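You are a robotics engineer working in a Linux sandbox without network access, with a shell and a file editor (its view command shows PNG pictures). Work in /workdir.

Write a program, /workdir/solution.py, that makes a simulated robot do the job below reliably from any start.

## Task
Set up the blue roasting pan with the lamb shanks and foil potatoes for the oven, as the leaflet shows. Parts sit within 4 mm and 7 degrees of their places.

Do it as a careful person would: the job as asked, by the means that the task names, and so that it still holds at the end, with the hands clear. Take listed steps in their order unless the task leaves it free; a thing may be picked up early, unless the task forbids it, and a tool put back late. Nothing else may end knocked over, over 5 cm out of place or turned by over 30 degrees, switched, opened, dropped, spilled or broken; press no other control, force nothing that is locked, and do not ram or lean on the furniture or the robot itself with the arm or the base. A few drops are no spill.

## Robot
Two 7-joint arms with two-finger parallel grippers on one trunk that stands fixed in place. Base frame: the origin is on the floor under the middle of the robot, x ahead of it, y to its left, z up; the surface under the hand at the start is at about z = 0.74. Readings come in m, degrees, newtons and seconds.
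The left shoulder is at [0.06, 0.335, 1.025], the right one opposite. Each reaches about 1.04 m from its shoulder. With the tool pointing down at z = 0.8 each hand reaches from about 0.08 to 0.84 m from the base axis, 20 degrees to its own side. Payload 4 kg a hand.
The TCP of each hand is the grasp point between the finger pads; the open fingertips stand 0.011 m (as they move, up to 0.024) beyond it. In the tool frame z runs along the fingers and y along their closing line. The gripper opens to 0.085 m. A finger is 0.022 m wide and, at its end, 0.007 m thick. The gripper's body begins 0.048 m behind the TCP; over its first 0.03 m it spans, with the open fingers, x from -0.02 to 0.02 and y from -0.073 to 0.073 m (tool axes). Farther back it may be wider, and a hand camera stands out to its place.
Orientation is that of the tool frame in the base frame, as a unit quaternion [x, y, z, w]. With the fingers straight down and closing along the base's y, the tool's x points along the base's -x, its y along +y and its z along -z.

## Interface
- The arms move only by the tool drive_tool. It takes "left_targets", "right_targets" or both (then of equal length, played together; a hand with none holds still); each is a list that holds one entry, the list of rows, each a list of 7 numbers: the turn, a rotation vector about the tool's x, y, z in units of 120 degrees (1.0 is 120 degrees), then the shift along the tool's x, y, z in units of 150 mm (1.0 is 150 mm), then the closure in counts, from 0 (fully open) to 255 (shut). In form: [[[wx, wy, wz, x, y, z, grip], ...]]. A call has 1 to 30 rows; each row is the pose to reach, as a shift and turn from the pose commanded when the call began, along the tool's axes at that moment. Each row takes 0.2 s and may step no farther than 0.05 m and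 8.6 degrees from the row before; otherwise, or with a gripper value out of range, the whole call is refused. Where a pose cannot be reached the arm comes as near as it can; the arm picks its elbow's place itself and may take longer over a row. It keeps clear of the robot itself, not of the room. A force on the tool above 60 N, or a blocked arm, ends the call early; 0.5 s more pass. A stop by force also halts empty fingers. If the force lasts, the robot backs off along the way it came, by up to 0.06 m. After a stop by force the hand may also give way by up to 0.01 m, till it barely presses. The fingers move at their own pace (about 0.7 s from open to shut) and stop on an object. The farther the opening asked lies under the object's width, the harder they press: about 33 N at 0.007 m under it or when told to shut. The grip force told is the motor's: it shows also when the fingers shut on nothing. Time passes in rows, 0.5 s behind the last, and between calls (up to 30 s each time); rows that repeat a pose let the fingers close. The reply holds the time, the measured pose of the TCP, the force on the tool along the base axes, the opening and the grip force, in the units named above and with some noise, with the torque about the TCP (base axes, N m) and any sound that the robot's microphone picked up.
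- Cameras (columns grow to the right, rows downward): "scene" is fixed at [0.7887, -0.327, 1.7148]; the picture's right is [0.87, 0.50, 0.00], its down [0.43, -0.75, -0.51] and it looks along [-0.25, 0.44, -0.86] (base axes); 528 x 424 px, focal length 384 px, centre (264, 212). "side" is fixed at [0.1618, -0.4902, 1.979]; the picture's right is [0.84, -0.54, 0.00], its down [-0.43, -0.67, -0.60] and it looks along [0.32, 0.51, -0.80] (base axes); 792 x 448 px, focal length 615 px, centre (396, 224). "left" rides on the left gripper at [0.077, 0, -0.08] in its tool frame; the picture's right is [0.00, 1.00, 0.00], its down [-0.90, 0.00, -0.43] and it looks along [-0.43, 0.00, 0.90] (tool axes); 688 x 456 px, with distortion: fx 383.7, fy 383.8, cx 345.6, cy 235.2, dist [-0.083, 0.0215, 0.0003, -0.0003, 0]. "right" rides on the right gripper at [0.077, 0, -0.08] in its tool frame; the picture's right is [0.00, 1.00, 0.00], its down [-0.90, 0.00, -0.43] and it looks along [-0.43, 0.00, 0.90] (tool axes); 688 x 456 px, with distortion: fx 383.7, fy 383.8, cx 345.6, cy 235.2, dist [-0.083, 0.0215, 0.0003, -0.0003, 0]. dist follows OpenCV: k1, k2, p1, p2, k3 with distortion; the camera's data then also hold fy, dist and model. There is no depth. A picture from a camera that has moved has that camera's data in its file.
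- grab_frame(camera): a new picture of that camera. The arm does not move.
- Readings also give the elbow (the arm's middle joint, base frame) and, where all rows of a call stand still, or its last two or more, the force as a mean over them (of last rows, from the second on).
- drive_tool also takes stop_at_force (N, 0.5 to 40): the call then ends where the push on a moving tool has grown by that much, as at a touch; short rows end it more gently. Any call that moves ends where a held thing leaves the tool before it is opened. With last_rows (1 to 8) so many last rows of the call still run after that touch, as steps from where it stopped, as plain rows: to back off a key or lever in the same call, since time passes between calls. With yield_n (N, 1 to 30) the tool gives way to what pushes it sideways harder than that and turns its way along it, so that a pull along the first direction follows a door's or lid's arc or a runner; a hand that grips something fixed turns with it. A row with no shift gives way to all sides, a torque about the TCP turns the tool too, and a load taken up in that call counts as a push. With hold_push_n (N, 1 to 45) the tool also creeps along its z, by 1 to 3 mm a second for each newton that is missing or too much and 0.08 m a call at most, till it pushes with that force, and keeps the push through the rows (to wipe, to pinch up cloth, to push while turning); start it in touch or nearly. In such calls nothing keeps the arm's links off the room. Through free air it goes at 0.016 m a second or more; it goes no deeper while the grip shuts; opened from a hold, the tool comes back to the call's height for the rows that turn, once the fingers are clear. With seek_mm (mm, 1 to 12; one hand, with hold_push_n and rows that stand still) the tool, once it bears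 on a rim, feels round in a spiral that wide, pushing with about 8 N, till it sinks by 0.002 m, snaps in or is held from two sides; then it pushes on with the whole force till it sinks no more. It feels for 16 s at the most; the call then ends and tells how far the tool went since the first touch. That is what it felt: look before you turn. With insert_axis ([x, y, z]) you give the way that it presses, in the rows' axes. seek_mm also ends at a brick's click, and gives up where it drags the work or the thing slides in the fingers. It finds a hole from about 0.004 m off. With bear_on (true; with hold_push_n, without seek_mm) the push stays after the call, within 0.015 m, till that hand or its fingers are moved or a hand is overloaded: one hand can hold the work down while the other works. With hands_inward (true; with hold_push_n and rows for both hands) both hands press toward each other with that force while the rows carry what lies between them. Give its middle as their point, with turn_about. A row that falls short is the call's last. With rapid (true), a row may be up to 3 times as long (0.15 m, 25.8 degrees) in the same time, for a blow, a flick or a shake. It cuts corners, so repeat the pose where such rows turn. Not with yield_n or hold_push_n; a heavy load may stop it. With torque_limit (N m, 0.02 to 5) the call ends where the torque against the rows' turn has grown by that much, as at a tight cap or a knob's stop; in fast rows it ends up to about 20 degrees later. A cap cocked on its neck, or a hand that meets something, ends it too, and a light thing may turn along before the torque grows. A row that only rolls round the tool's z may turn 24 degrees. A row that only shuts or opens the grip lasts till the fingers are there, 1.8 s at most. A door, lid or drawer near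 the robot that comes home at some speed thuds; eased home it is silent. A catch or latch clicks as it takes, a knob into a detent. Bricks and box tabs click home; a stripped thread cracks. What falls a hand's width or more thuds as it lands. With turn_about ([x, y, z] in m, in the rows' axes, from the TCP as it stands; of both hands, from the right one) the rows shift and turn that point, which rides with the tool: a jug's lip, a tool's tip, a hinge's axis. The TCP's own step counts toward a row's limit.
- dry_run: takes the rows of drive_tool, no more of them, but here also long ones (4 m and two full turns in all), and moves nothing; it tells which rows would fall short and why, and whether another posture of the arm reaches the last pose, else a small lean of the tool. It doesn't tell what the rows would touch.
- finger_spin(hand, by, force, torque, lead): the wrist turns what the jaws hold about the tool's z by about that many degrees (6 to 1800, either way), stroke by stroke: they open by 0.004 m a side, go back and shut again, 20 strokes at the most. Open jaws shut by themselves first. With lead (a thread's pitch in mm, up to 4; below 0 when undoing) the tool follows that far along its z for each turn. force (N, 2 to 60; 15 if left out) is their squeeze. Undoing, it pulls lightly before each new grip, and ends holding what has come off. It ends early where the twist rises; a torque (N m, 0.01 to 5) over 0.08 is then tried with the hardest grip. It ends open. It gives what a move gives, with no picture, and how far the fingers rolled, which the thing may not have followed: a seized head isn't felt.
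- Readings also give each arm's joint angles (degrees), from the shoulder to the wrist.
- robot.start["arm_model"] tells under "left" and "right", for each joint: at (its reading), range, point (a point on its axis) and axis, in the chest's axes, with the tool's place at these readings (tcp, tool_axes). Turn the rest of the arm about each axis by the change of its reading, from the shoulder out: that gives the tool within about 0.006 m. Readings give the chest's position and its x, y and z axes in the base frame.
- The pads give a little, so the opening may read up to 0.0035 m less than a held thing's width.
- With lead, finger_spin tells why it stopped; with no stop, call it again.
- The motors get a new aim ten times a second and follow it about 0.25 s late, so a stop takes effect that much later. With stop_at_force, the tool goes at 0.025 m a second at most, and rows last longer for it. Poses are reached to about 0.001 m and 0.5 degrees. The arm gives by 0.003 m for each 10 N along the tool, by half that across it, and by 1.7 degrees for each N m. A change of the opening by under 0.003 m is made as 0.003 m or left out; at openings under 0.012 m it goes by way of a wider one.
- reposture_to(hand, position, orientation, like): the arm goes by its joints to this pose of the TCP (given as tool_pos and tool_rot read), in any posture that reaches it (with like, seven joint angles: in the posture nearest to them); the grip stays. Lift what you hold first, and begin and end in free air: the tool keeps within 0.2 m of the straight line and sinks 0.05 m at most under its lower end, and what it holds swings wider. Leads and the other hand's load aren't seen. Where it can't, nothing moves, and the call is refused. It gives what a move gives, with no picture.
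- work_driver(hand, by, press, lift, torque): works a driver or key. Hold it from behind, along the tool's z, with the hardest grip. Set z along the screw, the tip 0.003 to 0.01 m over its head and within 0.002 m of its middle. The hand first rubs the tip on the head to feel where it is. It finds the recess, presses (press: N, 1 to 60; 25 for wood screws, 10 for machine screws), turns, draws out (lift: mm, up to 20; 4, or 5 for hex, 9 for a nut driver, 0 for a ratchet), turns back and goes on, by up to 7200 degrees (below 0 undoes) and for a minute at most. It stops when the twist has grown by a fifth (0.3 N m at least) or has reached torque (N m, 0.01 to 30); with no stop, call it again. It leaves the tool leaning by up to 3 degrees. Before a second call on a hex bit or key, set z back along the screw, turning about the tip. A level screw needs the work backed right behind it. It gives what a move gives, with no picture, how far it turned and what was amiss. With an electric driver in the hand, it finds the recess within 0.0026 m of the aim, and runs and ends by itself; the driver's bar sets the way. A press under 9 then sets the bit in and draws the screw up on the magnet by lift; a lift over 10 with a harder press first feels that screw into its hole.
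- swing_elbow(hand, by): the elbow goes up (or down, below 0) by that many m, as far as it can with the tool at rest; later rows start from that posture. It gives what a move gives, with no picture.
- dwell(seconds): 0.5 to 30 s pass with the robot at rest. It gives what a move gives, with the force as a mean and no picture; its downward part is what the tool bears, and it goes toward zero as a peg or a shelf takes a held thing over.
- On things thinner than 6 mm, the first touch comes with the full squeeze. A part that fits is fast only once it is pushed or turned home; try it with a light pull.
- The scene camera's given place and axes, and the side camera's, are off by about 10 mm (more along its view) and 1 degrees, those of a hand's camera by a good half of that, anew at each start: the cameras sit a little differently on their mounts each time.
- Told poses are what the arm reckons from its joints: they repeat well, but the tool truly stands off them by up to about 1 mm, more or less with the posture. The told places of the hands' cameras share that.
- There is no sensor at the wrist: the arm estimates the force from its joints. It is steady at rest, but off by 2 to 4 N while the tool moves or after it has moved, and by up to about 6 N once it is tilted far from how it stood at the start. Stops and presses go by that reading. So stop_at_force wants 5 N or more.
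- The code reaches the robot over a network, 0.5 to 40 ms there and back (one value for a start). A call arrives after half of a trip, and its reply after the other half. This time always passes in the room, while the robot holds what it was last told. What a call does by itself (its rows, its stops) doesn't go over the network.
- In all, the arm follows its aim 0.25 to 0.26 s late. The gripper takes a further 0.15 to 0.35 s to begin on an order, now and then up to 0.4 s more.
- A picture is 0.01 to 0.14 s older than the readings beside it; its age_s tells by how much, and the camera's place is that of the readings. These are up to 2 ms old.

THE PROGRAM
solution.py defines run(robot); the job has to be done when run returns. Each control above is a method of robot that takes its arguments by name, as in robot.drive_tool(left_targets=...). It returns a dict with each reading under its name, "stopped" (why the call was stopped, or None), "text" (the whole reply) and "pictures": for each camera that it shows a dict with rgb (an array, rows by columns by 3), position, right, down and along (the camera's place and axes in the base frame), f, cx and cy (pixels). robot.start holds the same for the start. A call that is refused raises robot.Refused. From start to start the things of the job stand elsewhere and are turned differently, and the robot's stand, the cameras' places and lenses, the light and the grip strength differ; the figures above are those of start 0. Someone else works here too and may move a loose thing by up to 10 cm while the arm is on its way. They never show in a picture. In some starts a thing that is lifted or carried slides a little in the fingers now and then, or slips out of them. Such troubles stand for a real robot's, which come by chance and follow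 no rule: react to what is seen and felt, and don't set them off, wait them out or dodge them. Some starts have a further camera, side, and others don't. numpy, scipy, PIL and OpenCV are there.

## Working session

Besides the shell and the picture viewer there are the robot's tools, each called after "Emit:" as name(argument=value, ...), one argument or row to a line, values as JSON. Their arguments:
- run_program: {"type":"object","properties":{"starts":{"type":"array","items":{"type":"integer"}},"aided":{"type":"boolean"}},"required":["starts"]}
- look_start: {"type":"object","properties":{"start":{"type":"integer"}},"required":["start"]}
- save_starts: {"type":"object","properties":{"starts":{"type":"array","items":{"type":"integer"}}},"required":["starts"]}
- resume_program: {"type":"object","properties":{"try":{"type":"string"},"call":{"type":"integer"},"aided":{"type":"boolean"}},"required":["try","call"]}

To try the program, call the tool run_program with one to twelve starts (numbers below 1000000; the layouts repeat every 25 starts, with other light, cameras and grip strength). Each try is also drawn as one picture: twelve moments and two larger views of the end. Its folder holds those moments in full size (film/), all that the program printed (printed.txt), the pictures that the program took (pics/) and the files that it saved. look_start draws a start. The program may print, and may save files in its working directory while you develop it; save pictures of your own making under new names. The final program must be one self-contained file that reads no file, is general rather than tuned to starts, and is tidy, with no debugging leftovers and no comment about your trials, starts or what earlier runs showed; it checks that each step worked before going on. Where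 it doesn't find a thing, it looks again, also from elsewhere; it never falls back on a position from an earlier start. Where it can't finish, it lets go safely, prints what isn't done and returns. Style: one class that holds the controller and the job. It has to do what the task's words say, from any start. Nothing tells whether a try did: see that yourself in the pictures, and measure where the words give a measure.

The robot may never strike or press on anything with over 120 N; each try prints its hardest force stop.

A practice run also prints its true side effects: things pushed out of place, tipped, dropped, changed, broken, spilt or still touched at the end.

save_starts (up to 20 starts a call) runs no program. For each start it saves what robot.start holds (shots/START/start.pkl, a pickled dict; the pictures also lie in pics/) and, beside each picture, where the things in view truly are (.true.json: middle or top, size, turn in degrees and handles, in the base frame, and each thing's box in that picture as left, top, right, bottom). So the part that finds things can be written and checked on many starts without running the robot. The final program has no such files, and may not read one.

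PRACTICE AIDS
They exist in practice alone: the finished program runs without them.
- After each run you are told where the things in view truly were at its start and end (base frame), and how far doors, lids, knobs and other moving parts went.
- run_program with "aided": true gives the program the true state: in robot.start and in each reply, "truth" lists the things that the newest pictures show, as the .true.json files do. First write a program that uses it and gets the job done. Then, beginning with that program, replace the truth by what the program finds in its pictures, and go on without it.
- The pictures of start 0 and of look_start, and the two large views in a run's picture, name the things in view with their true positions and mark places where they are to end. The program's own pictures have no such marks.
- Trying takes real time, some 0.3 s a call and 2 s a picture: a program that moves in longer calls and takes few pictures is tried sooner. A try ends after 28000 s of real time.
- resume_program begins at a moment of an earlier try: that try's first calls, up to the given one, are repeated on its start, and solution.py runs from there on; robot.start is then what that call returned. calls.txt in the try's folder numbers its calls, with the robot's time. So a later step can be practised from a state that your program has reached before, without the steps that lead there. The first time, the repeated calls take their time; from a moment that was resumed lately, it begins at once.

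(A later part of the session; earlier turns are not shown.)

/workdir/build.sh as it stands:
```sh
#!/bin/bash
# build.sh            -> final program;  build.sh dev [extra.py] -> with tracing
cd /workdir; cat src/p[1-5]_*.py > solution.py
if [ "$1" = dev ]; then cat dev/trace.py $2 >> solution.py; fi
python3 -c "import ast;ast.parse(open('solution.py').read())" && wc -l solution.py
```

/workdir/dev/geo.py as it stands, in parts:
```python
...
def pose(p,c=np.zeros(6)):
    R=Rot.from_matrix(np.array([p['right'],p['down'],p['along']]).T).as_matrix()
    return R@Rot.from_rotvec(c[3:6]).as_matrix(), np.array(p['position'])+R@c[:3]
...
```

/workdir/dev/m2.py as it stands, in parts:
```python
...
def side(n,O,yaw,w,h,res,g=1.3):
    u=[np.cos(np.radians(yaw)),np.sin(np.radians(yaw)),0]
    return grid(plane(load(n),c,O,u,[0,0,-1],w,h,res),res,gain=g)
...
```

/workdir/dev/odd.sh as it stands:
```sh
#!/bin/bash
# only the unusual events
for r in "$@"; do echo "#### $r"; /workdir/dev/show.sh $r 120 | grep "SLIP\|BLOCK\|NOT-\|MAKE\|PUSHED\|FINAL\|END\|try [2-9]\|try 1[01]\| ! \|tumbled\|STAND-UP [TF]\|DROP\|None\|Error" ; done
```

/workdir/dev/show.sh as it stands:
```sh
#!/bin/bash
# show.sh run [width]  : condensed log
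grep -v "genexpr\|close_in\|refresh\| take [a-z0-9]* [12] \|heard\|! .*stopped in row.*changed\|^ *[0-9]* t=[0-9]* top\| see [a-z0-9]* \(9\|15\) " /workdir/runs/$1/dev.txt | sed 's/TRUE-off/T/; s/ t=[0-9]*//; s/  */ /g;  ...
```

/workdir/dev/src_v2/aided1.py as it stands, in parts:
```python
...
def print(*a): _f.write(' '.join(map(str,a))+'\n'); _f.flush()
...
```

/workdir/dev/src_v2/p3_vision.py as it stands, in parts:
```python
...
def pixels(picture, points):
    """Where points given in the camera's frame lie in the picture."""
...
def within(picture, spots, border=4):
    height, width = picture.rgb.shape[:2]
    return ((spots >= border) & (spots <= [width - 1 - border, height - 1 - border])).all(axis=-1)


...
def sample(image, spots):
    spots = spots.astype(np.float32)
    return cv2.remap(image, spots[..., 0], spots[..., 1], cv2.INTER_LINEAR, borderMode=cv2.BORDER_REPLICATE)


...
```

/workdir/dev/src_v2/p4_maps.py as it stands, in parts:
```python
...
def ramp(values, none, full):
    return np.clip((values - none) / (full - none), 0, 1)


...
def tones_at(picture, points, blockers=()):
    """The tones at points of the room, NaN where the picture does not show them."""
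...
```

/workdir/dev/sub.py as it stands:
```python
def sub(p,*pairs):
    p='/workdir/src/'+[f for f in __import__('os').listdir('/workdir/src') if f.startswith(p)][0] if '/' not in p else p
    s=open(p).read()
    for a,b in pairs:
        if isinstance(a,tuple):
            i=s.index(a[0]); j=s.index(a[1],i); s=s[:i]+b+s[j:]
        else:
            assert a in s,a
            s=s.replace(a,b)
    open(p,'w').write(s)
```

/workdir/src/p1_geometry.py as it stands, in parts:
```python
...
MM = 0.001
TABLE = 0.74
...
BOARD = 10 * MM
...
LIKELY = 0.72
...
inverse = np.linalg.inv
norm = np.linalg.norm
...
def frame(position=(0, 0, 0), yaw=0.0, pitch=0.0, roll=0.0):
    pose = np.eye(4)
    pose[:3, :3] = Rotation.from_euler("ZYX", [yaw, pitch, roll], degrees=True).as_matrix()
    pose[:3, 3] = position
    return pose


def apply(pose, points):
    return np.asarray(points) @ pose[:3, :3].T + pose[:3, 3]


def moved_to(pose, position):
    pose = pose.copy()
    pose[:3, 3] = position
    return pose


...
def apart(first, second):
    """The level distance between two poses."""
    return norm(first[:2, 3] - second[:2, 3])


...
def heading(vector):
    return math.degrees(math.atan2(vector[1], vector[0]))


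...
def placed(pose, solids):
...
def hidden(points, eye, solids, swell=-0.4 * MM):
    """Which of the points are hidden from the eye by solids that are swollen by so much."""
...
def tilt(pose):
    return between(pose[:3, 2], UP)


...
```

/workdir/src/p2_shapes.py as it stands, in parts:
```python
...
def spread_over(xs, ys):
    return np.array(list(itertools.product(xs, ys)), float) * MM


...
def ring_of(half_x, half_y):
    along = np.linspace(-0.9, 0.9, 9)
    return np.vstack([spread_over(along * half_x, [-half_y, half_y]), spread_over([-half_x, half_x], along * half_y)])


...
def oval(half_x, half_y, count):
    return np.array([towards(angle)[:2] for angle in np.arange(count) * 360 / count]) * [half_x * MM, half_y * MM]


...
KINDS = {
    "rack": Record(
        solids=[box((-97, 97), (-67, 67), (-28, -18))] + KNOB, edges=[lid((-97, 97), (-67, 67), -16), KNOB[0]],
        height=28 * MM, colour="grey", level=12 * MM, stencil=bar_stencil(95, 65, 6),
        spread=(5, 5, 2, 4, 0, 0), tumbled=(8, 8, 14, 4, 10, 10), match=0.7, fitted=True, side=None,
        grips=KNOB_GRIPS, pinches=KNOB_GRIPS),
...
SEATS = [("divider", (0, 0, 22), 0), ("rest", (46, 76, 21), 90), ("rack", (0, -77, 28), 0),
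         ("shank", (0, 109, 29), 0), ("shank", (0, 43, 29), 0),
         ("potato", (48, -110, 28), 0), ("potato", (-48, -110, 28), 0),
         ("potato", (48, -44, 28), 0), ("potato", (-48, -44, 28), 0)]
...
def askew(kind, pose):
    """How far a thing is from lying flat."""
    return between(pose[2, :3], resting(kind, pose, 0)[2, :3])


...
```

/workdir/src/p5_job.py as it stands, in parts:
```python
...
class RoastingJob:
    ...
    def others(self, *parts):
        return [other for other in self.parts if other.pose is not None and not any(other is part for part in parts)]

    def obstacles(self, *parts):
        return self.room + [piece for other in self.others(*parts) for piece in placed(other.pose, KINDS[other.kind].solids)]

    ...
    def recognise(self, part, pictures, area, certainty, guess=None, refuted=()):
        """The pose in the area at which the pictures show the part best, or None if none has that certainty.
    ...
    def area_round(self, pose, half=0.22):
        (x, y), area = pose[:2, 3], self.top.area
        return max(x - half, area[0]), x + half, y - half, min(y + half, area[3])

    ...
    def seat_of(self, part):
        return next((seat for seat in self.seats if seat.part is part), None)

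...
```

```bash
cd /workdir; dev/odd.sh 019_start9 019_start16 019_start5 019_start8 019_start11 019_start17
```

```text
#### 019_start9
 ! 72 the left tool went since the first touch: [-0.0013, -0.0019, -0.0036]
 76 == seat rack (0, -77, 28) try 2 cpu 15
108 tumbled shank1 [-53.6 390.4 24.8] 178.2 T [-0.9 -0.6 1.2] -0 tilt 35
108 MAKE-WAY shank1
119 == seat shank (0, 43, 29) try 2 cpu 23
166 == seat potato (-48, -110, 28) try 2 cpu 28
FINAL div(0,1) res(-0,0) rac(0,-2) sha(-1,-0) sha(2,-0) pot(-1,-1) pot(1,-0) pot(-0,-2) pot(-1,-1)
END t 403.8 calls 212 pics 50 open 0 tries [1, 1, 2, 1, 2, 1, 2, 1, 1]
#### 019_start16
 87 tumbled shank2 [74.3 389.7 24.6] 0.6 T [-0.1 0.7 0.4] -1 tilt 44
 87 MAKE-WAY shank2
 98 == seat shank (0, 43, 29) try 2 cpu 22
FINAL div(1,0) res(-0,0) rac(1,-1) sha(-2,-1) sha(2,-1) pot(-0,0) pot(-0,1) pot(-0,0) pot(1,-1)
END t 343.4 calls 181 pics 42 open 0 tries [1, 1, 1, 1, 2, 1, 1, 1, 1]
#### 019_start5
 ! 28 stopped in row 5 : the held thing left the tool
 28 SLIPPED 0.0 [-262.6 -57.2 115.] 11.7 T [1.8 0.2 -79.9] 0 tilt 0
 32 == seat divider (0, 0, 22) try 2 cpu 11
 98 tumbled shank2 [-123.5 334.7 32.4] 177.2 T [-0.6 -0.6 1.6] -0 tilt 0
128 == seat potato (48, -110, 28) try 2 cpu 22
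 ! 145 stopped in row 4 : the held thing left the tool
146 SLIPPED 0.0 [-31.7 -243.3 172.6] -28.5 T [12.1 -31.3 -139.] 2 tilt 72
152 == seat potato (-48, -110, 28) try 2 cpu 25
 ! 159 stopped in row 4 : the held thing left the tool
160 SLIPPED 0.0 [-34.9 -218.7 173.2] 152.0 T [-2. 30.4 -140.6] 1 tilt 0
165 == seat potato (-48, -110, 28) try 3 cpu 28
167 NOT-TAKEN 0.0683 T [20.6 68.3 -51.4] -0 tilt 0
171 == seat potato (-48, -110, 28) try 4 cpu 30
 ! 209 stopped in row 4 : the held thing left the tool
210 SLIPPED 0.0 [-178.6 -415.1 173.8] -69.4 T [18.9 0.7 -140.2] -13 tilt 0
214 == seat potato (-48, -44, 28) try 2 cpu 35
FINAL div(1,0) res(-0,1) rac(0,-0) sha(-3,-0) sha(-1,-0) pot(2,0) pot(1,-1) pot(-0,-1) pot(1,-1)
END t 399.0 calls 233 pics 53 open 0 tries [2, 1, 1, 1, 1, 2, 4, 1, 2]
#### 019_start8
 ! 28 stopped in row 5 : the held thing left the tool
 28 SLIPPED 0.0 [-247.3 136.9 115.6] -20.0 T [1.5 -1.4 -80.5] 0 tilt 0
 32 == seat divider (0, 0, 22) try 2 cpu 11
 64 NOT-TAKEN 0.0395 T [30.2 41.8 -50.1] 0 tilt 0
 68 == seat rack (0, -77, 28) try 2 cpu 14
 87 tumbled shank1 [-15.8 352.8 32.9] 21.9 T [-0.8 -1. 1.1] 0 tilt 0
FINAL div(1,0) res(-0,1) rac(1,0) sha(-1,0) sha(1,0) pot(3,-1) pot(-1,-1) pot(1,2) pot(1,0)
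END t 322.0 calls 185 pics 45 open 0 tries [2, 1, 2, 1, 1, 1, 1, 1, 1]
#### 019_start11
 ! 73 stopped in row 4 : the held thing left the tool
 73 SLIPPED 0.0 [-14.6 325.1 120.2] -3.0 T [27.2 -2.1 -70.2] 0 tilt 0
 77 == seat shank (0, 109, 29) try 2 cpu 16
105 == seat shank (0, 43, 29) try 2 cpu 20
 ! 139 stopped in row 4 : the held thing left the tool
140 SLIPPED 0.0 [-214.1 -152.4 172.9] 1.6 T [5.9 -23.8 -139.2] 0 tilt 39
144 == seat potato (-48, -110, 28) try 2 cpu 26
 ! 166 stopped in row 4 : the held thing left the tool
167 SLIPPED 0.0 [-123.9 -371.2 175.9] -25.7 T [-2.9 -24.4 -139.1] -5 tilt 47
171 == seat potato (48, -44, 28) try 2 cpu 31
FINAL div(1,0) res(0,1) rac(0,-0) sha(-2,-2) sha(1,1) pot(-1,2) pot(0,1) pot(0,1) pot(-2,1)
END t 361.9 calls 206 pics 45 open 0 tries [1, 1, 1, 2, 2, 1, 2, 2, 1]
#### 019_start17
 ! 29 stopped in row 7 : the held thing left the tool
 29 SLIPPED 0.0 [-110.6 -36.9 114.4] -0.3 T [-67.1 -21. -49.3] -1 tilt 18
 39 tumbled divider8 [-178.9 -57.8 47.] -1.3 T18 T [1. 0.3 -0.] 0 tilt 18
 39 == seat divider (0, 0, 22) try 2 cpu 16
 39 STAND-UP False [-178.9 -57.8 47.] -1.3 T18 T [1. 0.3 -0.] 0 tilt 18
 52 == seat divider (0, 0, 22) try 3 cpu 17
 ! 88 stopped in row 5 : the held thing left the tool
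 88 SLIPPED 0.0 [197.7 -331.8 133.5] -16.4 T [-4.2 0.3 -80.1] -0 tilt 0
 92 == seat rack (0, -77, 28) try 2 cpu 20
111 tumbled shank2 [108.1 329.3 33.4] 12.9 T [-0.9 0.4 0.6] 0 tilt 0
 ! 196 stopped in row 4 : the held thing left the tool
197 SLIPPED 0.0 [-43.9 -399.8 173.3] -4.0 T [17.6 -8. -139.7] -1 tilt 0
201 == seat potato (-48, -44, 28) try 2 cpu 32
FINAL div(0,-1) res(-0,-1) rac(1,-1) sha(0,-2) sha(-1,-2) pot(1,-2) pot(1,0) pot(-2,-1) pot(-0,-2)
END t 387.0 calls 220 pics 51 open 0 tries [3, 1, 2, 1, 1, 1, 1, 1, 2]
```

```bash
cd /workdir; cp -r src dev/src_v3; ./build.sh; awk 'length>120{print FILENAME":"FNR": "$0}' src/p[1-5]*.py; python3 - <<'EOF'
import ast,re,collections
s=open('/workdir/solution.py').read(); t=ast.parse(s)
names=[n.name for n in ast.walk(t) if isinstance(n,(ast.FunctionDef,ast.ClassDef))]+[x.id for n in t.body if isinstance(n,ast.Assign) for x in n.targets]
print([ (n,len(re.findall(r'\b'+n+r'\b',s))) for n in names if len(re.findall(r'\b'+n+r'\b',s))<2])
EOF
python3 -m pyflakes solution.py; python3 -m pycodestyle --max-line-length=120 solution.py | head; python3 --version
```

```text
1421 solution.py
src/p3_vision.py:107:             spots, world, eye = pixels(picture, apply(view, points)), apply(picture.pose @ view, points), picture.pose[:3, 3]
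src/p3_vision.py:108:             showing &= within(picture, spots) & ~hidden(world, eye, picture.fingers, swell) & ~hidden(world, eye, blockers)
src/p4_maps.py:23:         return ramp(green, -0.06, -0.11) * ramp(green, -0.27, -0.21) * ramp(warm, -0.36, -0.24) * ramp(light, -0.15, -0.35)
src/p4_maps.py:127:         light, warm, _ = np.nan_to_num(tones_at(picture, apply(pose, np.c_[window, np.full(len(window), 8 * MM)])) - wood).T
src/p5_job.py:21:         self.seats = [Record(kind=kind, place=place, yaw=yaw, pose=None, part=None, tries=0) for kind, place, yaw in SEATS]
src/p5_job.py:208:         return self.room + [piece for other in self.others(*parts) for piece in placed(other.pose, KINDS[other.kind].solids)]
src/p5_job.py:229:         spread = np.array(kind.tumbled if tumbled else kind.spread) * [MM, MM, MM * (not level), 1, not level, not level]
src/p5_job.py:317:             guess = found if found is not None else self.recognise(part, [picture], self.area_round(guess), LIKELY, guess, refuted + [guess])
src/p5_job.py:380:         return norm(offset[:2, 3]) < 3 * MM * leniency and max(abs(turn), tilt(offset)) < 4.8 * leniency and abs(offset[2, 3]) < 5 * MM
src/p5_job.py:445:         spots = [moved_to(flat, [x, y, flat[2, 3]]) for x in np.arange(self.top.front + 0.14, self.pan[0, 3] + 0.05, 0.025)
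src/p5_job.py:447:         spots = sorted((spot for spot in spots if apart(spot, part.pose) > 0.06), key=lambda spot: apart(spot, part.pose))
[('__init__', 1)]
Python 3.13.15
python3.13: No module named pyflakes
python3.13: No module named pycodestyle
```

```bash
cd /workdir/dev; cat > e.py <<'EOF'
from sub import sub
sub('p3',
("""            spots, world, eye = pixels(picture, apply(view, points)), apply(picture.pose @ view, points), picture.pose[:3, 3]
            showing &= within(picture, spots) & ~hidden(world, eye, picture.fingers, swell) & ~hidden(world, eye, blockers)
""","""            spots = pixels(picture, apply(view, points))
            showing &= within(picture, spots) & ~covered(picture, apply(picture.pose @ view, points), blockers, swell)
"""),
(("def shows(","def sample("),'''def covered(picture, points, blockers=(), swell=3 * MM):
    """Which of the points lie behind the blockers or, with a margin of the swell, behind the fingers."""
    eye = picture.pose[:3, 3]
    return hidden(points, eye, picture.fingers, swell) | hidden(points, eye, blockers)


def shows(picture, point, border=25):
    spot = pixels(picture, apply(inverse(picture.pose), point[None]))
    return within(picture, spot, border)[0] and not covered(picture, point[None])[0]


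'''))
sub('p4',
("""        return ramp(green, -0.06, -0.11) * ramp(green, -0.27, -0.21) * ramp(warm, -0.36, -0.24) * ramp(light, -0.15, -0.35)
""","""        pink = ramp(green, -0.06, -0.11) * ramp(green, -0.27, -0.21)
        return pink * ramp(warm, -0.36, -0.24) * ramp(light, -0.15, -0.35)
"""),
("""    eye = picture.pose[:3, 3]
    shown = shown[~hidden(points[shown], eye, picture.fingers, 3 * MM) & ~hidden(points[shown], eye, blockers)]
""","""    shown = shown[~covered(picture, points[shown], blockers)]
"""),
("""        light, warm, _ = np.nan_to_num(tones_at(picture, apply(pose, np.c_[window, np.full(len(window), 8 * MM)])) - wood).T
""","""        light, warm, _ = np.nan_to_num(tones_at(picture, apply(pose, at_height(window, 8 * MM))) - wood).T
"""),
(("    face = posture.stencil.zones[0][1]","    if posture is kind and kind.side"),"""    face = at_height(posture.stencil.zones[0][1], posture.level - posture.height)
    points = apply(pose @ frame(roll=-resting_roll(kind, pose)), face)
"""))
sub('p2',
("def bar_stencil(",'''def at_height(points, height):
    return np.c_[points, np.full(len(points), height)]


def bar_stencil('''),
("np.c_[ring_of(14.5, 60.5) + [46 * MM, 76 * MM], np.full(36, 4 * MM)]","at_height(ring_of(14.5, 60.5) + [46 * MM, 76 * MM], 4 * MM)"),
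(("def resting(kind","def askew("),'''def resting_roll(kind, pose):
    return 0 if posture_of(kind, pose) is kind else math.copysign(kind.side.roll, pose[2, 1])


def resting(kind, pose, floor):
    """The pose in which a thing comes to lie on a level floor at this height."""
    height = floor + posture_of(kind, pose).height
    return frame([*pose[:2, 3], height], heading(pose[:3, 0]), 0, resting_roll(kind, pose))


'''),
("""# fitted: whether its seat holds it in place; side: how it lies if it can fall over.
""","""# fitted: whether its seat holds it in place; side: how it lies if it can fall over; grips: ways to carry it;
# pinches: ways to slide it home within the pan.
"""))
sub('p5',
("make_room","get_ready"),
("""        self.seats = [Record(kind=kind, place=place, yaw=yaw, pose=None, part=None, tries=0) for kind, place, yaw in SEATS]
""","""        self.seats = [Record(kind=kind, place=place, yaw=yaw, pose=None, part=None, tries=0)
                      for kind, place, yaw in SEATS]
"""),
("np.c_[spread_over(range(400, 600, 10), range(0, 600, 10)), np.full(20 * 60, TABLE)]","at_height(spread_over(range(400, 600, 10), range(0, 600, 10)), TABLE)"),
("np.c_[oval(42, 42, 24) + pose[:2, 3], np.full(24, TABLE + BOARD)]","at_height(oval(42, 42, 24) + pose[:2, 3], TABLE + BOARD)"),
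("""        return self.room + [piece for other in self.others(*parts) for piece in placed(other.pose, KINDS[other.kind].solids)]
""","""        return self.room + solids_of(self.others(*parts))
"""),
("""        loose = [piece for other in self.others(part, *ignoring) if not self.seat_of(other)
                 for piece in placed(other.pose, KINDS[other.kind].solids)]
""","""        loose = solids_of(other for other in self.others(part, *ignoring) if not self.seat_of(other))
"""),
("self.obstacles()[len(self.room):]","solids_of(self.others())"),
("""        spread = np.array(kind.tumbled if tumbled else kind.spread) * [MM, MM, MM * (not level), 1, not level, not level]
""","""        units = [MM, MM, 0, 1, 0, 0] if level else [MM, MM, MM, 1, 1, 1]
        spread = np.array(kind.tumbled if tumbled else kind.spread) * units
"""),
("""            guess = found if found is not None else self.recognise(part, [picture], self.area_round(guess), LIKELY, guess, refuted + [guess])
""","""            if found is None:
                found = self.recognise(part, [picture], self.area_round(guess), LIKELY, guess, refuted + [guess])
            guess = found
"""),
("""        return norm(offset[:2, 3]) < 3 * MM * leniency and max(abs(turn), tilt(offset)) < 4.8 * leniency and abs(offset[2, 3]) < 5 * MM
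""","""        off = max(norm(offset[:2, 3]) / (3 * MM), abs(turn) / 4.8, tilt(offset) / 4.8)
        return off < leniency and abs(offset[2, 3]) < 5 * MM
"""),
(("        spots = [moved_to(flat","        return list(itertools.islice"),"""        xs = np.arange(self.top.front + 0.14, self.pan[0, 3] + 0.05, 0.025)
        ys = np.arange(corner[1], self.top.left - 0.12, 0.025)
        spots = [moved_to(flat, [x, y, flat[2, 3]]) for x in xs for y in ys]
        spots = sorted((spot for spot in spots if apart(spot, flat) > 0.06), key=lambda spot: apart(spot, flat))
"""))
sub('p2',("def posture_of(",'''def solids_of(parts):
    return [piece for part in parts for piece in placed(part.pose, KINDS[part.kind].solids)]


def posture_of('''))
EOF
python3 e.py; cd ..; ./build.sh; awk 'length>120{print FILENAME":"FNR": "$0}' src/p[1-5]*.py; cd dev; timeout 100 python3 t_plan.py 9 | cut -c1-300
```

```text
1443 solution.py
9 div d0 c9 x0 w3 o20 r20 (0,0) | res d0 c10 x0 w4 o20 r20 (0,0) | rac d0 c13 x0 w18 o40 r40 (24,6) | sha d0 c89 x-24 w56 o60 r74 (0,30) | !shank wall 15 yaw 178 | aside none | bone d0 c52 x41 w17 o26 r34 (0,-30) | pot d0 c109 x0 w51 o68 r54 (0,-22) | pot d0 c113 x0 w51 o68 r54 (0,-22) | pot d0 c69 
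```

Emit:
run_program(
  starts=[119,120,123,124,114,122],
)

```text
start 119: the program ran to its end; ended at 423 s after 226 calls; force stops 0; side effects: none; picture: runs/020_start119/film.png
truly, at the start (base frame, m): pan divider middle [0.41, 0.596, 0.762], turned 8.0 degrees; bone rest middle [0.528, 0.45, 0.761], turned 109.0 degrees; potato rack middle [0.848, 0.116, 0.768], turned 18.0 degrees; lamb shank middle [0.706, 0.758, 0.779], turned 6.0 degrees; lamb shank middle [0.709, 0.666, 0.779], turned -1.0 degrees; foil-wrapped potato middle [0.683, 0.162, 0.764], turned -19.0 degrees; foil-wrapped potato middle [0.483, 0.038, 0.764], turned 2.0 degrees; foil-wrapped potato middle [0.523, 0.163, 0.764], turned 160.0 degrees; foil-wrapped potato middle [0.463, 0.282, 0.764], turned 76.0 degrees; blue roasting pan middle [0.73, 0.415, 0.766], turned -90.0 degrees; red meat board middle [0.707, 0.712, 0.745], turned -88.0 degrees; flame ring middle [0.63, -0.12, 0.746], turned -90.0 degrees; gas knob middle [0.563, -0.21, 0.752], turned -90.0 degrees
truly, at the end (base frame, m): pan divider middle [0.73, 0.414, 0.767], turned -90.0 degrees; bone rest middle [0.776, 0.492, 0.766], turned -90.0 degrees; potato rack middle [0.731, 0.339, 0.773], turned 90.0 degrees; lamb shank middle [0.729, 0.458, 0.774], turned 1.0 degrees; lamb shank middle [0.732, 0.524, 0.774], turned 0.0 degrees; foil-wrapped potato middle [0.777, 0.307, 0.773], turned 0.0 degrees; foil-wrapped potato middle [0.778, 0.372, 0.773], turned -1.0 degrees; foil-wrapped potato middle [0.681, 0.304, 0.773], turned 180.0 degrees; foil-wrapped potato middle [0.463, 0.282, 0.764], turned 76.0 degrees; blue roasting pan middle [0.73, 0.415, 0.766], turned -90.0 degrees; gas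 jet middle [0.565, -0.27, 0.749], turned -90.0 degrees; gas knob middle [0.563, -0.21, 0.752], turned -90.0 degrees
Cannot go on: the potato will not go into its place
Not done: the potato is not in its place at (-48, -44) mm from the pan's middle.

start 120: the program ran to its end; ended at 392 s after 221 calls; force stops 0; side effects: none; picture: runs/020_start120/film.png
truly, at the start (base frame, m): pan divider middle [0.454, 0.315, 0.762], turned -141.0 degrees; bone rest middle [0.488, 0.551, 0.761], turned 13.0 degrees; potato rack middle [0.886, -0.005, 0.768], turned 36.0 degrees; lamb shank middle [0.666, 0.672, 0.779], turned -13.0 degrees; lamb shank middle [0.694, 0.551, 0.779], turned -3.0 degrees; foil-wrapped potato middle [0.338, 0.218, 0.764], turned -95.0 degrees; foil-wrapped potato middle [0.577, -0.103, 0.764], turned 68.0 degrees; foil-wrapped potato middle [0.501, 0.102, 0.764], turned 12.0 degrees; foil-wrapped potato middle [0.696, -0.016, 0.764], turned 91.0 degrees; blue roasting pan middle [0.68, 0.315, 0.766], turned -90.0 degrees; red meat board middle [0.693, 0.597, 0.745], turned -90.0 degrees; flame ring middle [0.58, -0.22, 0.746], turned -90.0 degrees; gas knob middle [0.513, -0.31, 0.752], turned -90.0 degrees
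truly, at the end (base frame, m): pan divider middle [0.68, 0.315, 0.767], turned -90.0 degrees; bone rest middle [0.726, 0.39, 0.766], turned 90.0 degrees; potato rack middle [0.681, 0.238, 0.773], turned 90.0 degrees; lamb shank middle [0.68, 0.425, 0.774], turned 0.0 degrees; lamb shank middle [0.68, 0.358, 0.774], turned 0.0 degrees; foil-wrapped potato middle [0.727, 0.27, 0.773], turned -1.0 degrees; foil-wrapped potato middle [0.634, 0.27, 0.774], turned 0.0 degrees; foil-wrapped potato middle [0.727, 0.205, 0.773], turned 0.0 degrees; foil-wrapped potato middle [0.633, 0.207, 0.774], turned -1.0 degrees; blue roasting pan middle [0.68, 0.315, 0.766], turned -90.0 degrees; gas knob middle [0.513, -0.31, 0.752], turned -90.0 degrees
The pan is set up as the leaflet shows.

start 123: the program ran to its end; ended at 323 s after 176 calls; force stops 0; side effects: none; picture: runs/020_start123/film.png
truly, at the start (base frame, m): pan divider middle [0.587, 0.306, 0.762], turned 5.0 degrees; bone rest middle [0.522, 0.391, 0.761], turned 100.0 degrees; potato rack middle [0.87, -0.007, 0.768], turned 90.0 degrees; lamb shank middle [0.509, 0.537, 0.769], turned -177.0 degrees; lamb shank middle [0.683, 0.672, 0.779], turned -5.0 degrees; foil-wrapped potato middle [0.505, 0.226, 0.764], turned 121.0 degrees; foil-wrapped potato middle [0.504, -0.102, 0.764], turned -87.0 degrees; foil-wrapped potato middle [0.685, 0.023, 0.764], turned 163.0 degrees; foil-wrapped potato middle [0.528, 0.021, 0.764], turned 160.0 degrees; blue roasting pan middle [0.73, 0.315, 0.766], turned -90.0 degrees; flame ring middle [0.63, -0.22, 0.746], turned -90.0 degrees; gas knob middle [0.563, -0.31, 0.752], turned -90.0 degrees
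truly, at the end (base frame, m): pan divider middle [0.73, 0.316, 0.767], turned 90.0 degrees; bone rest middle [0.776, 0.391, 0.766], turned -90.0 degrees; potato rack middle [0.73, 0.238, 0.773], turned 90.0 degrees; lamb shank middle [0.73, 0.359, 0.774], turned 0.0 degrees; lamb shank middle [0.729, 0.424, 0.774], turned 1.0 degrees; foil-wrapped potato middle [0.505, 0.226, 0.764], turned 121.0 degrees; foil-wrapped potato middle [0.778, 0.272, 0.773], turned -3.0 degrees; foil-wrapped potato middle [0.778, 0.204, 0.773], turned 179.0 degrees; foil-wrapped potato middle [0.682, 0.206, 0.773], turned -179.0 degrees; gas jet middle [0.565, -0.37, 0.749], turned -90.0 degrees; inner crown middle [0.563, -0.497, 0.748], turned -90.0 degrees; blue roasting pan middle [0.73, 0.315, 0.766], turned -90.0 degrees; gas knob middle [0.563, -0.31, 0.752], turned -90.0 degrees
Cannot go on: the potato will not go into its place
Not done: the potato is not in its place at (-48, -44) mm from the pan's middle.

start 124: the program ran to its end; ended at 343 s after 184 calls; force stops 0; side effects: none; picture: runs/020_start124/film.png
truly, at the start (base frame, m): pan divider middle [0.547, 0.326, 0.762], turned 10.0 degrees; bone rest middle [0.429, 0.426, 0.761], turned -159.0 degrees; potato rack middle [0.908, -0.022, 0.768], turned 74.0 degrees; lamb shank middle [0.735, 0.652, 0.779], turned 1.0 degrees; lamb shank middle [0.484, 0.656, 0.769], turned 119.0 degrees; foil-wrapped potato middle [0.662, -0.068, 0.764], turned 146.0 degrees; foil-wrapped potato middle [0.49, 0.01, 0.764], turned -9.0 degrees; foil-wrapped potato middle [0.6, 0.079, 0.764], turned 5.0 degrees; foil-wrapped potato middle [0.438, 0.252, 0.764], turned 152.0 degrees; inner crown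 middle [0.563, -0.497, 0.748], turned -90.0 degrees; flame cap middle [0.558, -0.583, 0.747], turned -90.0 degrees; gas jet middle [0.565, -0.37, 0.749], turned -90.0 degrees; gas knob middle [0.563, -0.31, 0.752], turned -90.0 degrees; ring cover middle [0.666, -0.615, 0.746], turned -90.0 degrees; gas ring body middle [0.752, -0.425, 0.778], turned -90.0 degrees; pot support middle [0.619, -0.729, 0.787], turned -90.0 degrees
truly, at the end (base frame, m): pan divider middle [0.73, 0.316, 0.767], turned 90.0 degrees; bone rest middle [0.776, 0.391, 0.766], turned -90.0 degrees; potato rack middle [0.73, 0.238, 0.773], turned 90.0 degrees; lamb shank middle [0.731, 0.358, 0.774], turned 0.0 degrees; lamb shank middle [0.73, 0.425, 0.774], turned 0.0 degrees; foil-wrapped potato middle [0.681, 0.272, 0.773], turned 180.0 degrees; foil-wrapped potato middle [0.778, 0.271, 0.773], turned 1.0 degrees; foil-wrapped potato middle [0.683, 0.205, 0.773], turned 1.0 degrees; foil-wrapped potato middle [0.777, 0.204, 0.773], turned 178.0 degrees; gas jet middle [0.565, -0.37, 0.749], turned -90.0 degrees; inner crown middle [0.563, -0.497, 0.748], turned -90.0 degrees; blue roasting pan middle [0.73, 0.315, 0.766], turned -90.0 degrees; gas knob middle [0.563, -0.31, 0.752], turned -90.0 degrees; flame cap middle [0.558, -0.583, 0.747], turned -90.0 degrees
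The pan is set up as the leaflet shows.

start 114: the program ran to its end; ended at 330 s after 177 calls; force stops 0; side effects: none; picture: runs/020_start114/film.png
truly, at the start (base frame, m): pan divider middle [0.563, 0.418, 0.762], turned 172.0 degrees; bone rest middle [0.464, 0.536, 0.761], turned -163.0 degrees; potato rack middle [0.886, 0.101, 0.768], turned 124.0 degrees; lamb shank middle [0.763, 0.708, 0.779], turned 16.0 degrees; lamb shank middle [0.544, 0.716, 0.769], turned -116.0 degrees; foil-wrapped potato middle [0.686, 0.022, 0.764], turned -62.0 degrees; foil-wrapped potato middle [0.652, 0.123, 0.764], turned 11.0 degrees; foil-wrapped potato middle [0.507, -0.004, 0.764], turned 167.0 degrees; foil-wrapped potato middle [0.45, 0.425, 0.764], turned 131.0 degrees; blue roasting pan middle [0.73, 0.415, 0.766], turned -90.0 degrees; flame ring middle [0.63, -0.12, 0.746], turned -90.0 degrees; gas knob middle [0.563, -0.21, 0.752], turned -90.0 degrees; red meat board middle [0.743, 0.697, 0.745], turned -90.0 degrees
truly, at the end (base frame, m): pan divider middle [0.73, 0.416, 0.767], turned 90.0 degrees; bone rest middle [0.776, 0.492, 0.766], turned -90.0 degrees; potato rack middle [0.73, 0.339, 0.773], turned 90.0 degrees; lamb shank middle [0.73, 0.458, 0.774], turned 0.0 degrees; lamb shank middle [0.727, 0.524, 0.774], turned 0.0 degrees; foil-wrapped potato middle [0.777, 0.305, 0.773], turned -1.0 degrees; foil-wrapped potato middle [0.778, 0.372, 0.773], turned -1.0 degrees; foil-wrapped potato middle [0.682, 0.371, 0.773], turned -180.0 degrees; foil-wrapped potato middle [0.683, 0.304, 0.773], turned 0.0 degrees; blue roasting pan middle [0.73, 0.415, 0.766], turned -90.0 degrees; gas knob middle [0.563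, -0.21, 0.752], turned -90.0 degrees
The pan is set up as the leaflet shows.

start 122: the program ran to its end; ended at 326 s after 175 calls; force stops 0; side effects: none; picture: runs/020_start122/film.png
truly, at the start (base frame, m): pan divider middle [0.466, 0.437, 0.762], turned -24.0 degrees; bone rest middle [0.57, 0.795, 0.761], turned -94.0 degrees; potato rack middle [0.916, 0.159, 0.768], turned -163.0 degrees; lamb shank middle [0.741, 0.804, 0.779], turned 4.0 degrees; lamb shank middle [0.462, 0.756, 0.769], turned 129.0 degrees; foil-wrapped potato middle [0.542, 0.277, 0.764], turned 112.0 degrees; foil-wrapped potato middle [0.589, 0.084, 0.764], turned 161.0 degrees; foil-wrapped potato middle [0.761, 0.223, 0.764], turned 26.0 degrees; foil-wrapped potato middle [0.728, 0.094, 0.764], turned 84.0 degrees; gas knob middle [0.563, -0.16, 0.752], turned -90.0 degrees; flame ring middle [0.63, -0.07, 0.746], turned -90.0 degrees; blue roasting pan middle [0.73, 0.465, 0.766], turned -90.0 degrees
truly, at the end (base frame, m): pan divider middle [0.73, 0.466, 0.767], turned -90.0 degrees; bone rest middle [0.776, 0.541, 0.766], turned -90.0 degrees; potato rack middle [0.731, 0.388, 0.773], turned -90.0 degrees; lamb shank middle [0.731, 0.574, 0.774], turned 0.0 degrees; lamb shank middle [0.728, 0.508, 0.774], turned 0.0 degrees; foil-wrapped potato middle [0.684, 0.355, 0.773], turned 2.0 degrees; foil-wrapped potato middle [0.777, 0.354, 0.773], turned 179.0 degrees; foil-wrapped potato middle [0.776, 0.421, 0.773], turned -3.0 degrees; foil-wrapped potato middle [0.681, 0.42, 0.773], turned 179.0 degrees; blue roasting pan middle [0.73, 0.465, 0.766], turned -90.0 degrees; gas jet middle [0.565, -0.22, 0.749], turned -90.0 degrees
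The pan is set up as the leaflet shows.
```

```bash
cd /workdir; ls runs/020_start119 runs/020_start119/film; cat runs/020_start119/printed.txt; tail -3 runs/020_start119/calls.txt
```

```text
runs/020_start119:
calls.txt
film
film.png
pics
printed.txt
solution.py

runs/020_start119/film:
00_0s.png
01_29s.png
02_55s.png
03_80s.png
04_106s.png
05_128s.png
06_161s.png
07_193s.png
08_242s.png
09_301s.png
10_355s.png
11_423s.png
Cannot go on: the potato will not go into its place
Not done: the potato is not in its place at (-48, -44) mm from the pan's middle.
224 418.3 s drive_tool
225 418.3 s grab_frame
226 422.6 s drive_tool
```

```bash
cd /workdir; ./build.sh dev
```

```text
1528 solution.py
```

Emit:
run_program(
  starts=[119,123],
  aided=true,
)

```text
start 119: the program ran to its end; ended at 520 s after 267 calls; force stops 0; side effects: none; picture: runs/021_start119/film.png
truly, at the start (base frame, m): pan divider middle [0.41, 0.596, 0.762], turned 8.0 degrees; bone rest middle [0.528, 0.45, 0.761], turned 109.0 degrees; potato rack middle [0.848, 0.116, 0.768], turned 18.0 degrees; lamb shank middle [0.706, 0.758, 0.779], turned 6.0 degrees; lamb shank middle [0.709, 0.666, 0.779], turned -1.0 degrees; foil-wrapped potato middle [0.683, 0.162, 0.764], turned -19.0 degrees; foil-wrapped potato middle [0.483, 0.038, 0.764], turned 2.0 degrees; foil-wrapped potato middle [0.523, 0.163, 0.764], turned 160.0 degrees; foil-wrapped potato middle [0.463, 0.282, 0.764], turned 76.0 degrees; blue roasting pan middle [0.73, 0.415, 0.766], turned -90.0 degrees; red meat board middle [0.707, 0.712, 0.745], turned -88.0 degrees; flame ring middle [0.63, -0.12, 0.746], turned -90.0 degrees; gas knob middle [0.563, -0.21, 0.752], turned -90.0 degrees
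truly, at the end (base frame, m): pan divider middle [0.728, 0.416, 0.767], turned -90.0 degrees; bone rest middle [0.776, 0.491, 0.766], turned -90.0 degrees; potato rack middle [0.731, 0.338, 0.773], turned 90.0 degrees; lamb shank middle [0.732, 0.458, 0.774], turned 0.0 degrees; lamb shank middle [0.73, 0.525, 0.774], turned 0.0 degrees; foil-wrapped potato middle [0.778, 0.307, 0.773], turned 0.0 degrees; foil-wrapped potato middle [0.778, 0.37, 0.773], turned -1.0 degrees; foil-wrapped potato middle [0.681, 0.303, 0.773], turned -180.0 degrees; foil-wrapped potato middle [0.463, 0.282, 0.764], turned 76.0 degrees; blue roasting pan middle [0.73, 0.415, 0.766], turned -90.0 degrees; gas jet middle [0.565, -0.27, 0.749], turned -90.0 degrees; gas knob middle [0.563, -0.21, 0.752], turned -90.0 degrees
Cannot go on: the potato will not go into its place
Not done: the potato is not in its place at (-48, -44) mm from the pan's middle.

start 123: the program ran to its end; ended at 250 s after 122 calls; force stops 0; side effects: none; picture: runs/021_start123/film.png
truly, at the start (base frame, m): pan divider middle [0.587, 0.306, 0.762], turned 5.0 degrees; bone rest middle [0.522, 0.391, 0.761], turned 100.0 degrees; potato rack middle [0.87, -0.007, 0.768], turned 90.0 degrees; lamb shank middle [0.509, 0.537, 0.769], turned -177.0 degrees; lamb shank middle [0.683, 0.672, 0.779], turned -5.0 degrees; foil-wrapped potato middle [0.505, 0.226, 0.764], turned 121.0 degrees; foil-wrapped potato middle [0.504, -0.102, 0.764], turned -87.0 degrees; foil-wrapped potato middle [0.685, 0.023, 0.764], turned 163.0 degrees; foil-wrapped potato middle [0.528, 0.021, 0.764], turned 160.0 degrees; blue roasting pan middle [0.73, 0.315, 0.766], turned -90.0 degrees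; flame ring middle [0.63, -0.22, 0.746], turned -90.0 degrees; gas knob middle [0.563, -0.31, 0.752], turned -90.0 degrees
truly, at the end (base frame, m): pan divider middle [0.731, 0.316, 0.767], turned 90.0 degrees; bone rest middle [0.776, 0.391, 0.766], turned -90.0 degrees; potato rack middle [0.727, 0.239, 0.773], turned 89.0 degrees; lamb shank middle [0.509, 0.537, 0.769], turned -177.0 degrees; lamb shank middle [0.732, 0.424, 0.774], turned 0.0 degrees; foil-wrapped potato middle [0.505, 0.226, 0.764], turned 121.0 degrees; foil-wrapped potato middle [0.504, -0.102, 0.764], turned -87.0 degrees; foil-wrapped potato middle [0.685, 0.023, 0.764], turned 163.0 degrees; foil-wrapped potato middle [0.528, 0.021, 0.764], turned 160.0 degrees; gas knob middle [0.563, -0.31, 0.752], turned -90.0 degrees; blue roasting pan middle [0.73, 0.315, 0.766], turned -90.0 degrees
Cannot go on: row 1 steps farther than a row can; nothing moved
Not done: the shank is not in its place at (0, 43) mm from the pan's middle.
Not done: the potato is not in its place at (48, -110) mm from the pan's middle.
Not done: the potato is not in its place at (-48, -110) mm from the pan's middle.
Not done: the potato is not in its place at (48, -44) mm from the pan's middle.
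Not done: the potato is not in its place at (-48, -44) mm from the pan's middle.
```

```bash
cd /workdir; dev/odd.sh 021_start119 021_start123; grep " top " runs/021_start1*/dev.txt; dev/show.sh 021_start123 150 | tail -22
```

```text
#### 021_start119
 ! 31 the left tool went since the first touch: [-0.0014, -0.0062, -0.0008]
 31 BLOCKED [-1.4 -5.7 21.9] [3.4, 1.9, 5.5] 0.0027 T [-1.8 -6.2 23.] 3 tilt 14
 39 == seat divider (0, 0, 22) try 2 cpu 12
 ! 45 stopped in row 4 : the held thing left the tool
 45 SLIPPED 0.0 [-320.7 175.8 115.9] 97.8 T [-0.2 -0.3 -81.1] 0 tilt 0
 49 == seat divider (0, 0, 22) try 3 cpu 13
 ! 58 the left tool went since the first touch: [0.0001, 0.0025, -0.0026]
 58 BLOCKED [-0.5 3. 21.6] [-2.9, 5.3, 5.6] 0.0032 T [-0.8 2.8 23.] -2 tilt 14
 66 == seat divider (0, 0, 22) try 4 cpu 14
 ! 76 the left tool went since the first touch: [0.0007, -0.0004, -0.0007]
 ! 182 stopped in row 6 : the held thing left the tool
183 SLIPPED 0.0 [-167.8 -280.5 173.7] 3.5 T [-31.9 -39.3 -140.5] -6 tilt 0
189 == seat potato (48, -44, 28) try 2 cpu 31
207 NOT-TAKEN 0.0683 T [252.4 -356.1 -39.1] 27 tilt 0
209 == seat potato (-48, -44, 28) try 2 cpu 34
212 NOT-TAKEN 0.0683 T [81.7 -438.3 -38.] 14 tilt 0
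215 == seat potato (-48, -44, 28) try 3 cpu 34
222 NOT-TAKEN 0.0677 T [-2.5 -443.7 -37.] 3 tilt 0
224 == seat potato (-48, -44, 28) try 4 cpu 34
224 MAKE-WAY potato6
224 == seat potato (-48, -44, 28) try 5 cpu 35
233 NOT-TAKEN 0.0852 T [278.8 323.1 -37.4] -42 tilt 0
235 == seat potato (-48, -44, 28) try 6 cpu 35
238 NOT-TAKEN 0.0683 T [24.5 -434. -39.5] 5 tilt 0
243 == seat potato (-48, -44, 28) try 7 cpu 36
245 NOT-TAKEN 0.0683 T [174.7 -398.4 -39.2] 27 tilt 0
247 == seat potato (-48, -44, 28) try 8 cpu 36
250 NOT-TAKEN 0.0683 T [151. -411.7 -39.7] 23 tilt 0
253 == seat potato (-48, -44, 28) try 9 cpu 36
260 NOT-TAKEN 0.068 T [56.6 -434.9 -37.6] 10 tilt 0
262 == seat potato (-48, -44, 28) try 10 cpu 37
264 NOT-TAKEN 0.068 T [232.9 -357.3 -38.4] 37 tilt 0
266 == seat potato (-48, -44, 28) try 11 cpu 37
FINAL div(-2,1) res(0,0) rac(1,0) sha(0,1) sha(2,0) pot(0,2) pot(-1,-2) pot(0,-1)
END t 519.5 calls 267 pics 63 open 1 tries [4, 1, 1, 1, 1, 1, 1, 2, 11]
#### 021_start123
 22 see divider8 1 1.0 None m0.00 other 0.62 
 24 see divider8 1 1.0 None m0.00 other 0.60 
 24 see divider8 1 0.72 None m0.00 other 0.60 
 28 see divider8 1 1.0 None m0.00 other 0.29 
 28 see divider8 1 0.72 None m0.00 other 0.21 
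 ! 59 stopped in row 5 : the held thing left the tool
 59 SLIPPED 0.0 [-207.9 80. 106.9] -80.7 T [-0.6 0.3 -66.1] -0 tilt 0
 63 == seat rest (46, 76, 21) try 2 cpu 23
 81 NOT-TAKEN 0.0395 T [98.5 -54.4 -47.8] 0 tilt 0
 85 == seat rack (0, -77, 28) try 2 cpu 25
 ! 91 stopped in row 4 : the arm was blocked
 ! 92 stopped in row 4 : the arm was blocked
 97 PUSHED divider (0, 0, 22) [1. 1. 0.] drive_tool lower lower transfer
 ! 97 the left tool went since the first touch: [-0.0014, -0.0007, -0.0013]
 ! 120 left hand out of reach, approached as far as the arm can: row 11 (row 11: joint 7 at its end (1 is at the shoulde
FINAL div(1,1) res(0,0) rac(-3,1) sha(2,-0)
END t 249.7 calls 121 pics 35 open 5 tries [1, 2, 2, 1, 1, 0, 0, 0, 0]
runs/021_start119/dev.txt: 20 t=40 top -0.46 0.406 [('rack', '[ 118.2 -298.8   24.4] 108.1'), ('shank', '[-23.2 344.1  32.9] 5.4'), ('shank', '[-20.5 251.1  33.5] -1.1'), ('potato', '[ -46.6 -252.    19. ] 162.1'), ('potato', '[-207.8 -252.1   19. ] 160.9'), ('potato', '[-246.9 -376.8   19. ] 3.2'), ('potato', '[  33.6 -533.1   19. ] 134.3'), ('rest', '[-202.3   35.5   16. ] 109.1'), ('divider', '[-319.5  180.8   17. ] 98.2')]
runs/021_start123/dev.txt: 20 t=40 top -0.46 0.406 [('rack', '[ 139.5 -322.5   23.3] -0.9'), ('shank', '[-220.1  221.4   18.6] -177.5'), ('shank', '[-44.5 358.4  32. ] -5.9'), ('potato', '[ -43.9 -289.9   19. ] 161.8'), ('potato', '[-202.7 -294.3   19. ] 158.3'), ('potato', '[-227.7 -416.8   19. ] 91.7'), ('potato', '[  29.3 -525.8   19. ] 123.0'), ('rest', '[-208.7   75.4   11.2] 99.3'), ('divider', '[ 155.8 -571.5   26.7] 88.7 T20')]
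 99 released 0.0395 T [2.8 -0.1 0.] -1 tilt 0
101 see rack0 1 1.0 [-3.3 -76.3 27.5] -1.2 m0.95 other 0.23 T [-0. -0.6 0.5] 0 tilt 0
101 refine rack0 1 [-3.3 -76.3 27.5] -1.2 m0.95 T [-0. -0.6 0.5] 0 tilt 0
101 SEATED rack0 (0, -77, 28) [-2.7 0.7 -0.5] T [-2.8 0.1 0.] -1 tilt 0
101 == seat shank (0, 109, 29) try 1 cpu 26
103 see shank2 1 1.0 [-47.4 357.2 33.2] -5.7 m0.75 other 0.32 T [0.2 -1.1 0.8] 1 tilt 0
103 refine shank2 1 [-47.6 357.3 34.] -5.7 m0.74 T [0.3 -1.1 0.] 1 tilt 0
103 take shank2 c49 d0 x-24 w56 o74 r74 (0,30) -> [0.8 109. 29.] -0.4
108 took 0.0541 T [1.1 0.7 -0.8] 1 tilt 0
110 carried 0.0541 [-23.3 101.8 117.4] -0.6 T [0.9 0.6 -0.8] 1 tilt 0
113 lowered [0.3 -1.1 2.4] [-0.1, 1.5, -1.2] 0.0541 T [0.8 -0.8 1.] 0 tilt 0
115 released 0.0736 T [0.8 -0.8 0.] 0 tilt 0
117 see shank2 1 1.0 [2.3 109.9 26.9] -0.5 m0.80 other 0.36 T [-0.6 -1.7 2.1] 1 tilt 0
117 refine shank2 1 [1.7 109.9 29.] -0.5 m0.75 T [-0. -1.7 0.] 1 tilt 0
117 SEATED shank2 (0, 109, 29) [0.9 0.9 0.] T [0.8 -0.8 0.] 0 tilt 0
117 == seat shank (0, 43, 29) try 1 cpu 29
119 see shank1 1 1.0 [-220.7 221.1 20.9] -177.7 m0.75 other 0.32 T [0.6 -0.1 3.1] 1 tilt 0
119 refine shank1 1 [-220.1 221.2 24.] -177.6 m0.66 T [1.2 -0. 0.] 1 tilt 0
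119 take shank1 c120 d15 x-24 w56 o74 r60 (0,0) -> [0.3 43. 29.] -0.4
 ! 120 left hand out of reach, approached as far as the arm can: row 11 (row 11: joint 7 at its end (1 is at the shoulder); short by 0.003 m and 7.0 d
FINAL div(1,1) res(0,0) rac(-3,1) sha(2,-0)
END t 249.7 calls 121 pics 35 open 5 tries [1, 2, 2, 1, 1, 0, 0, 0, 0]
```

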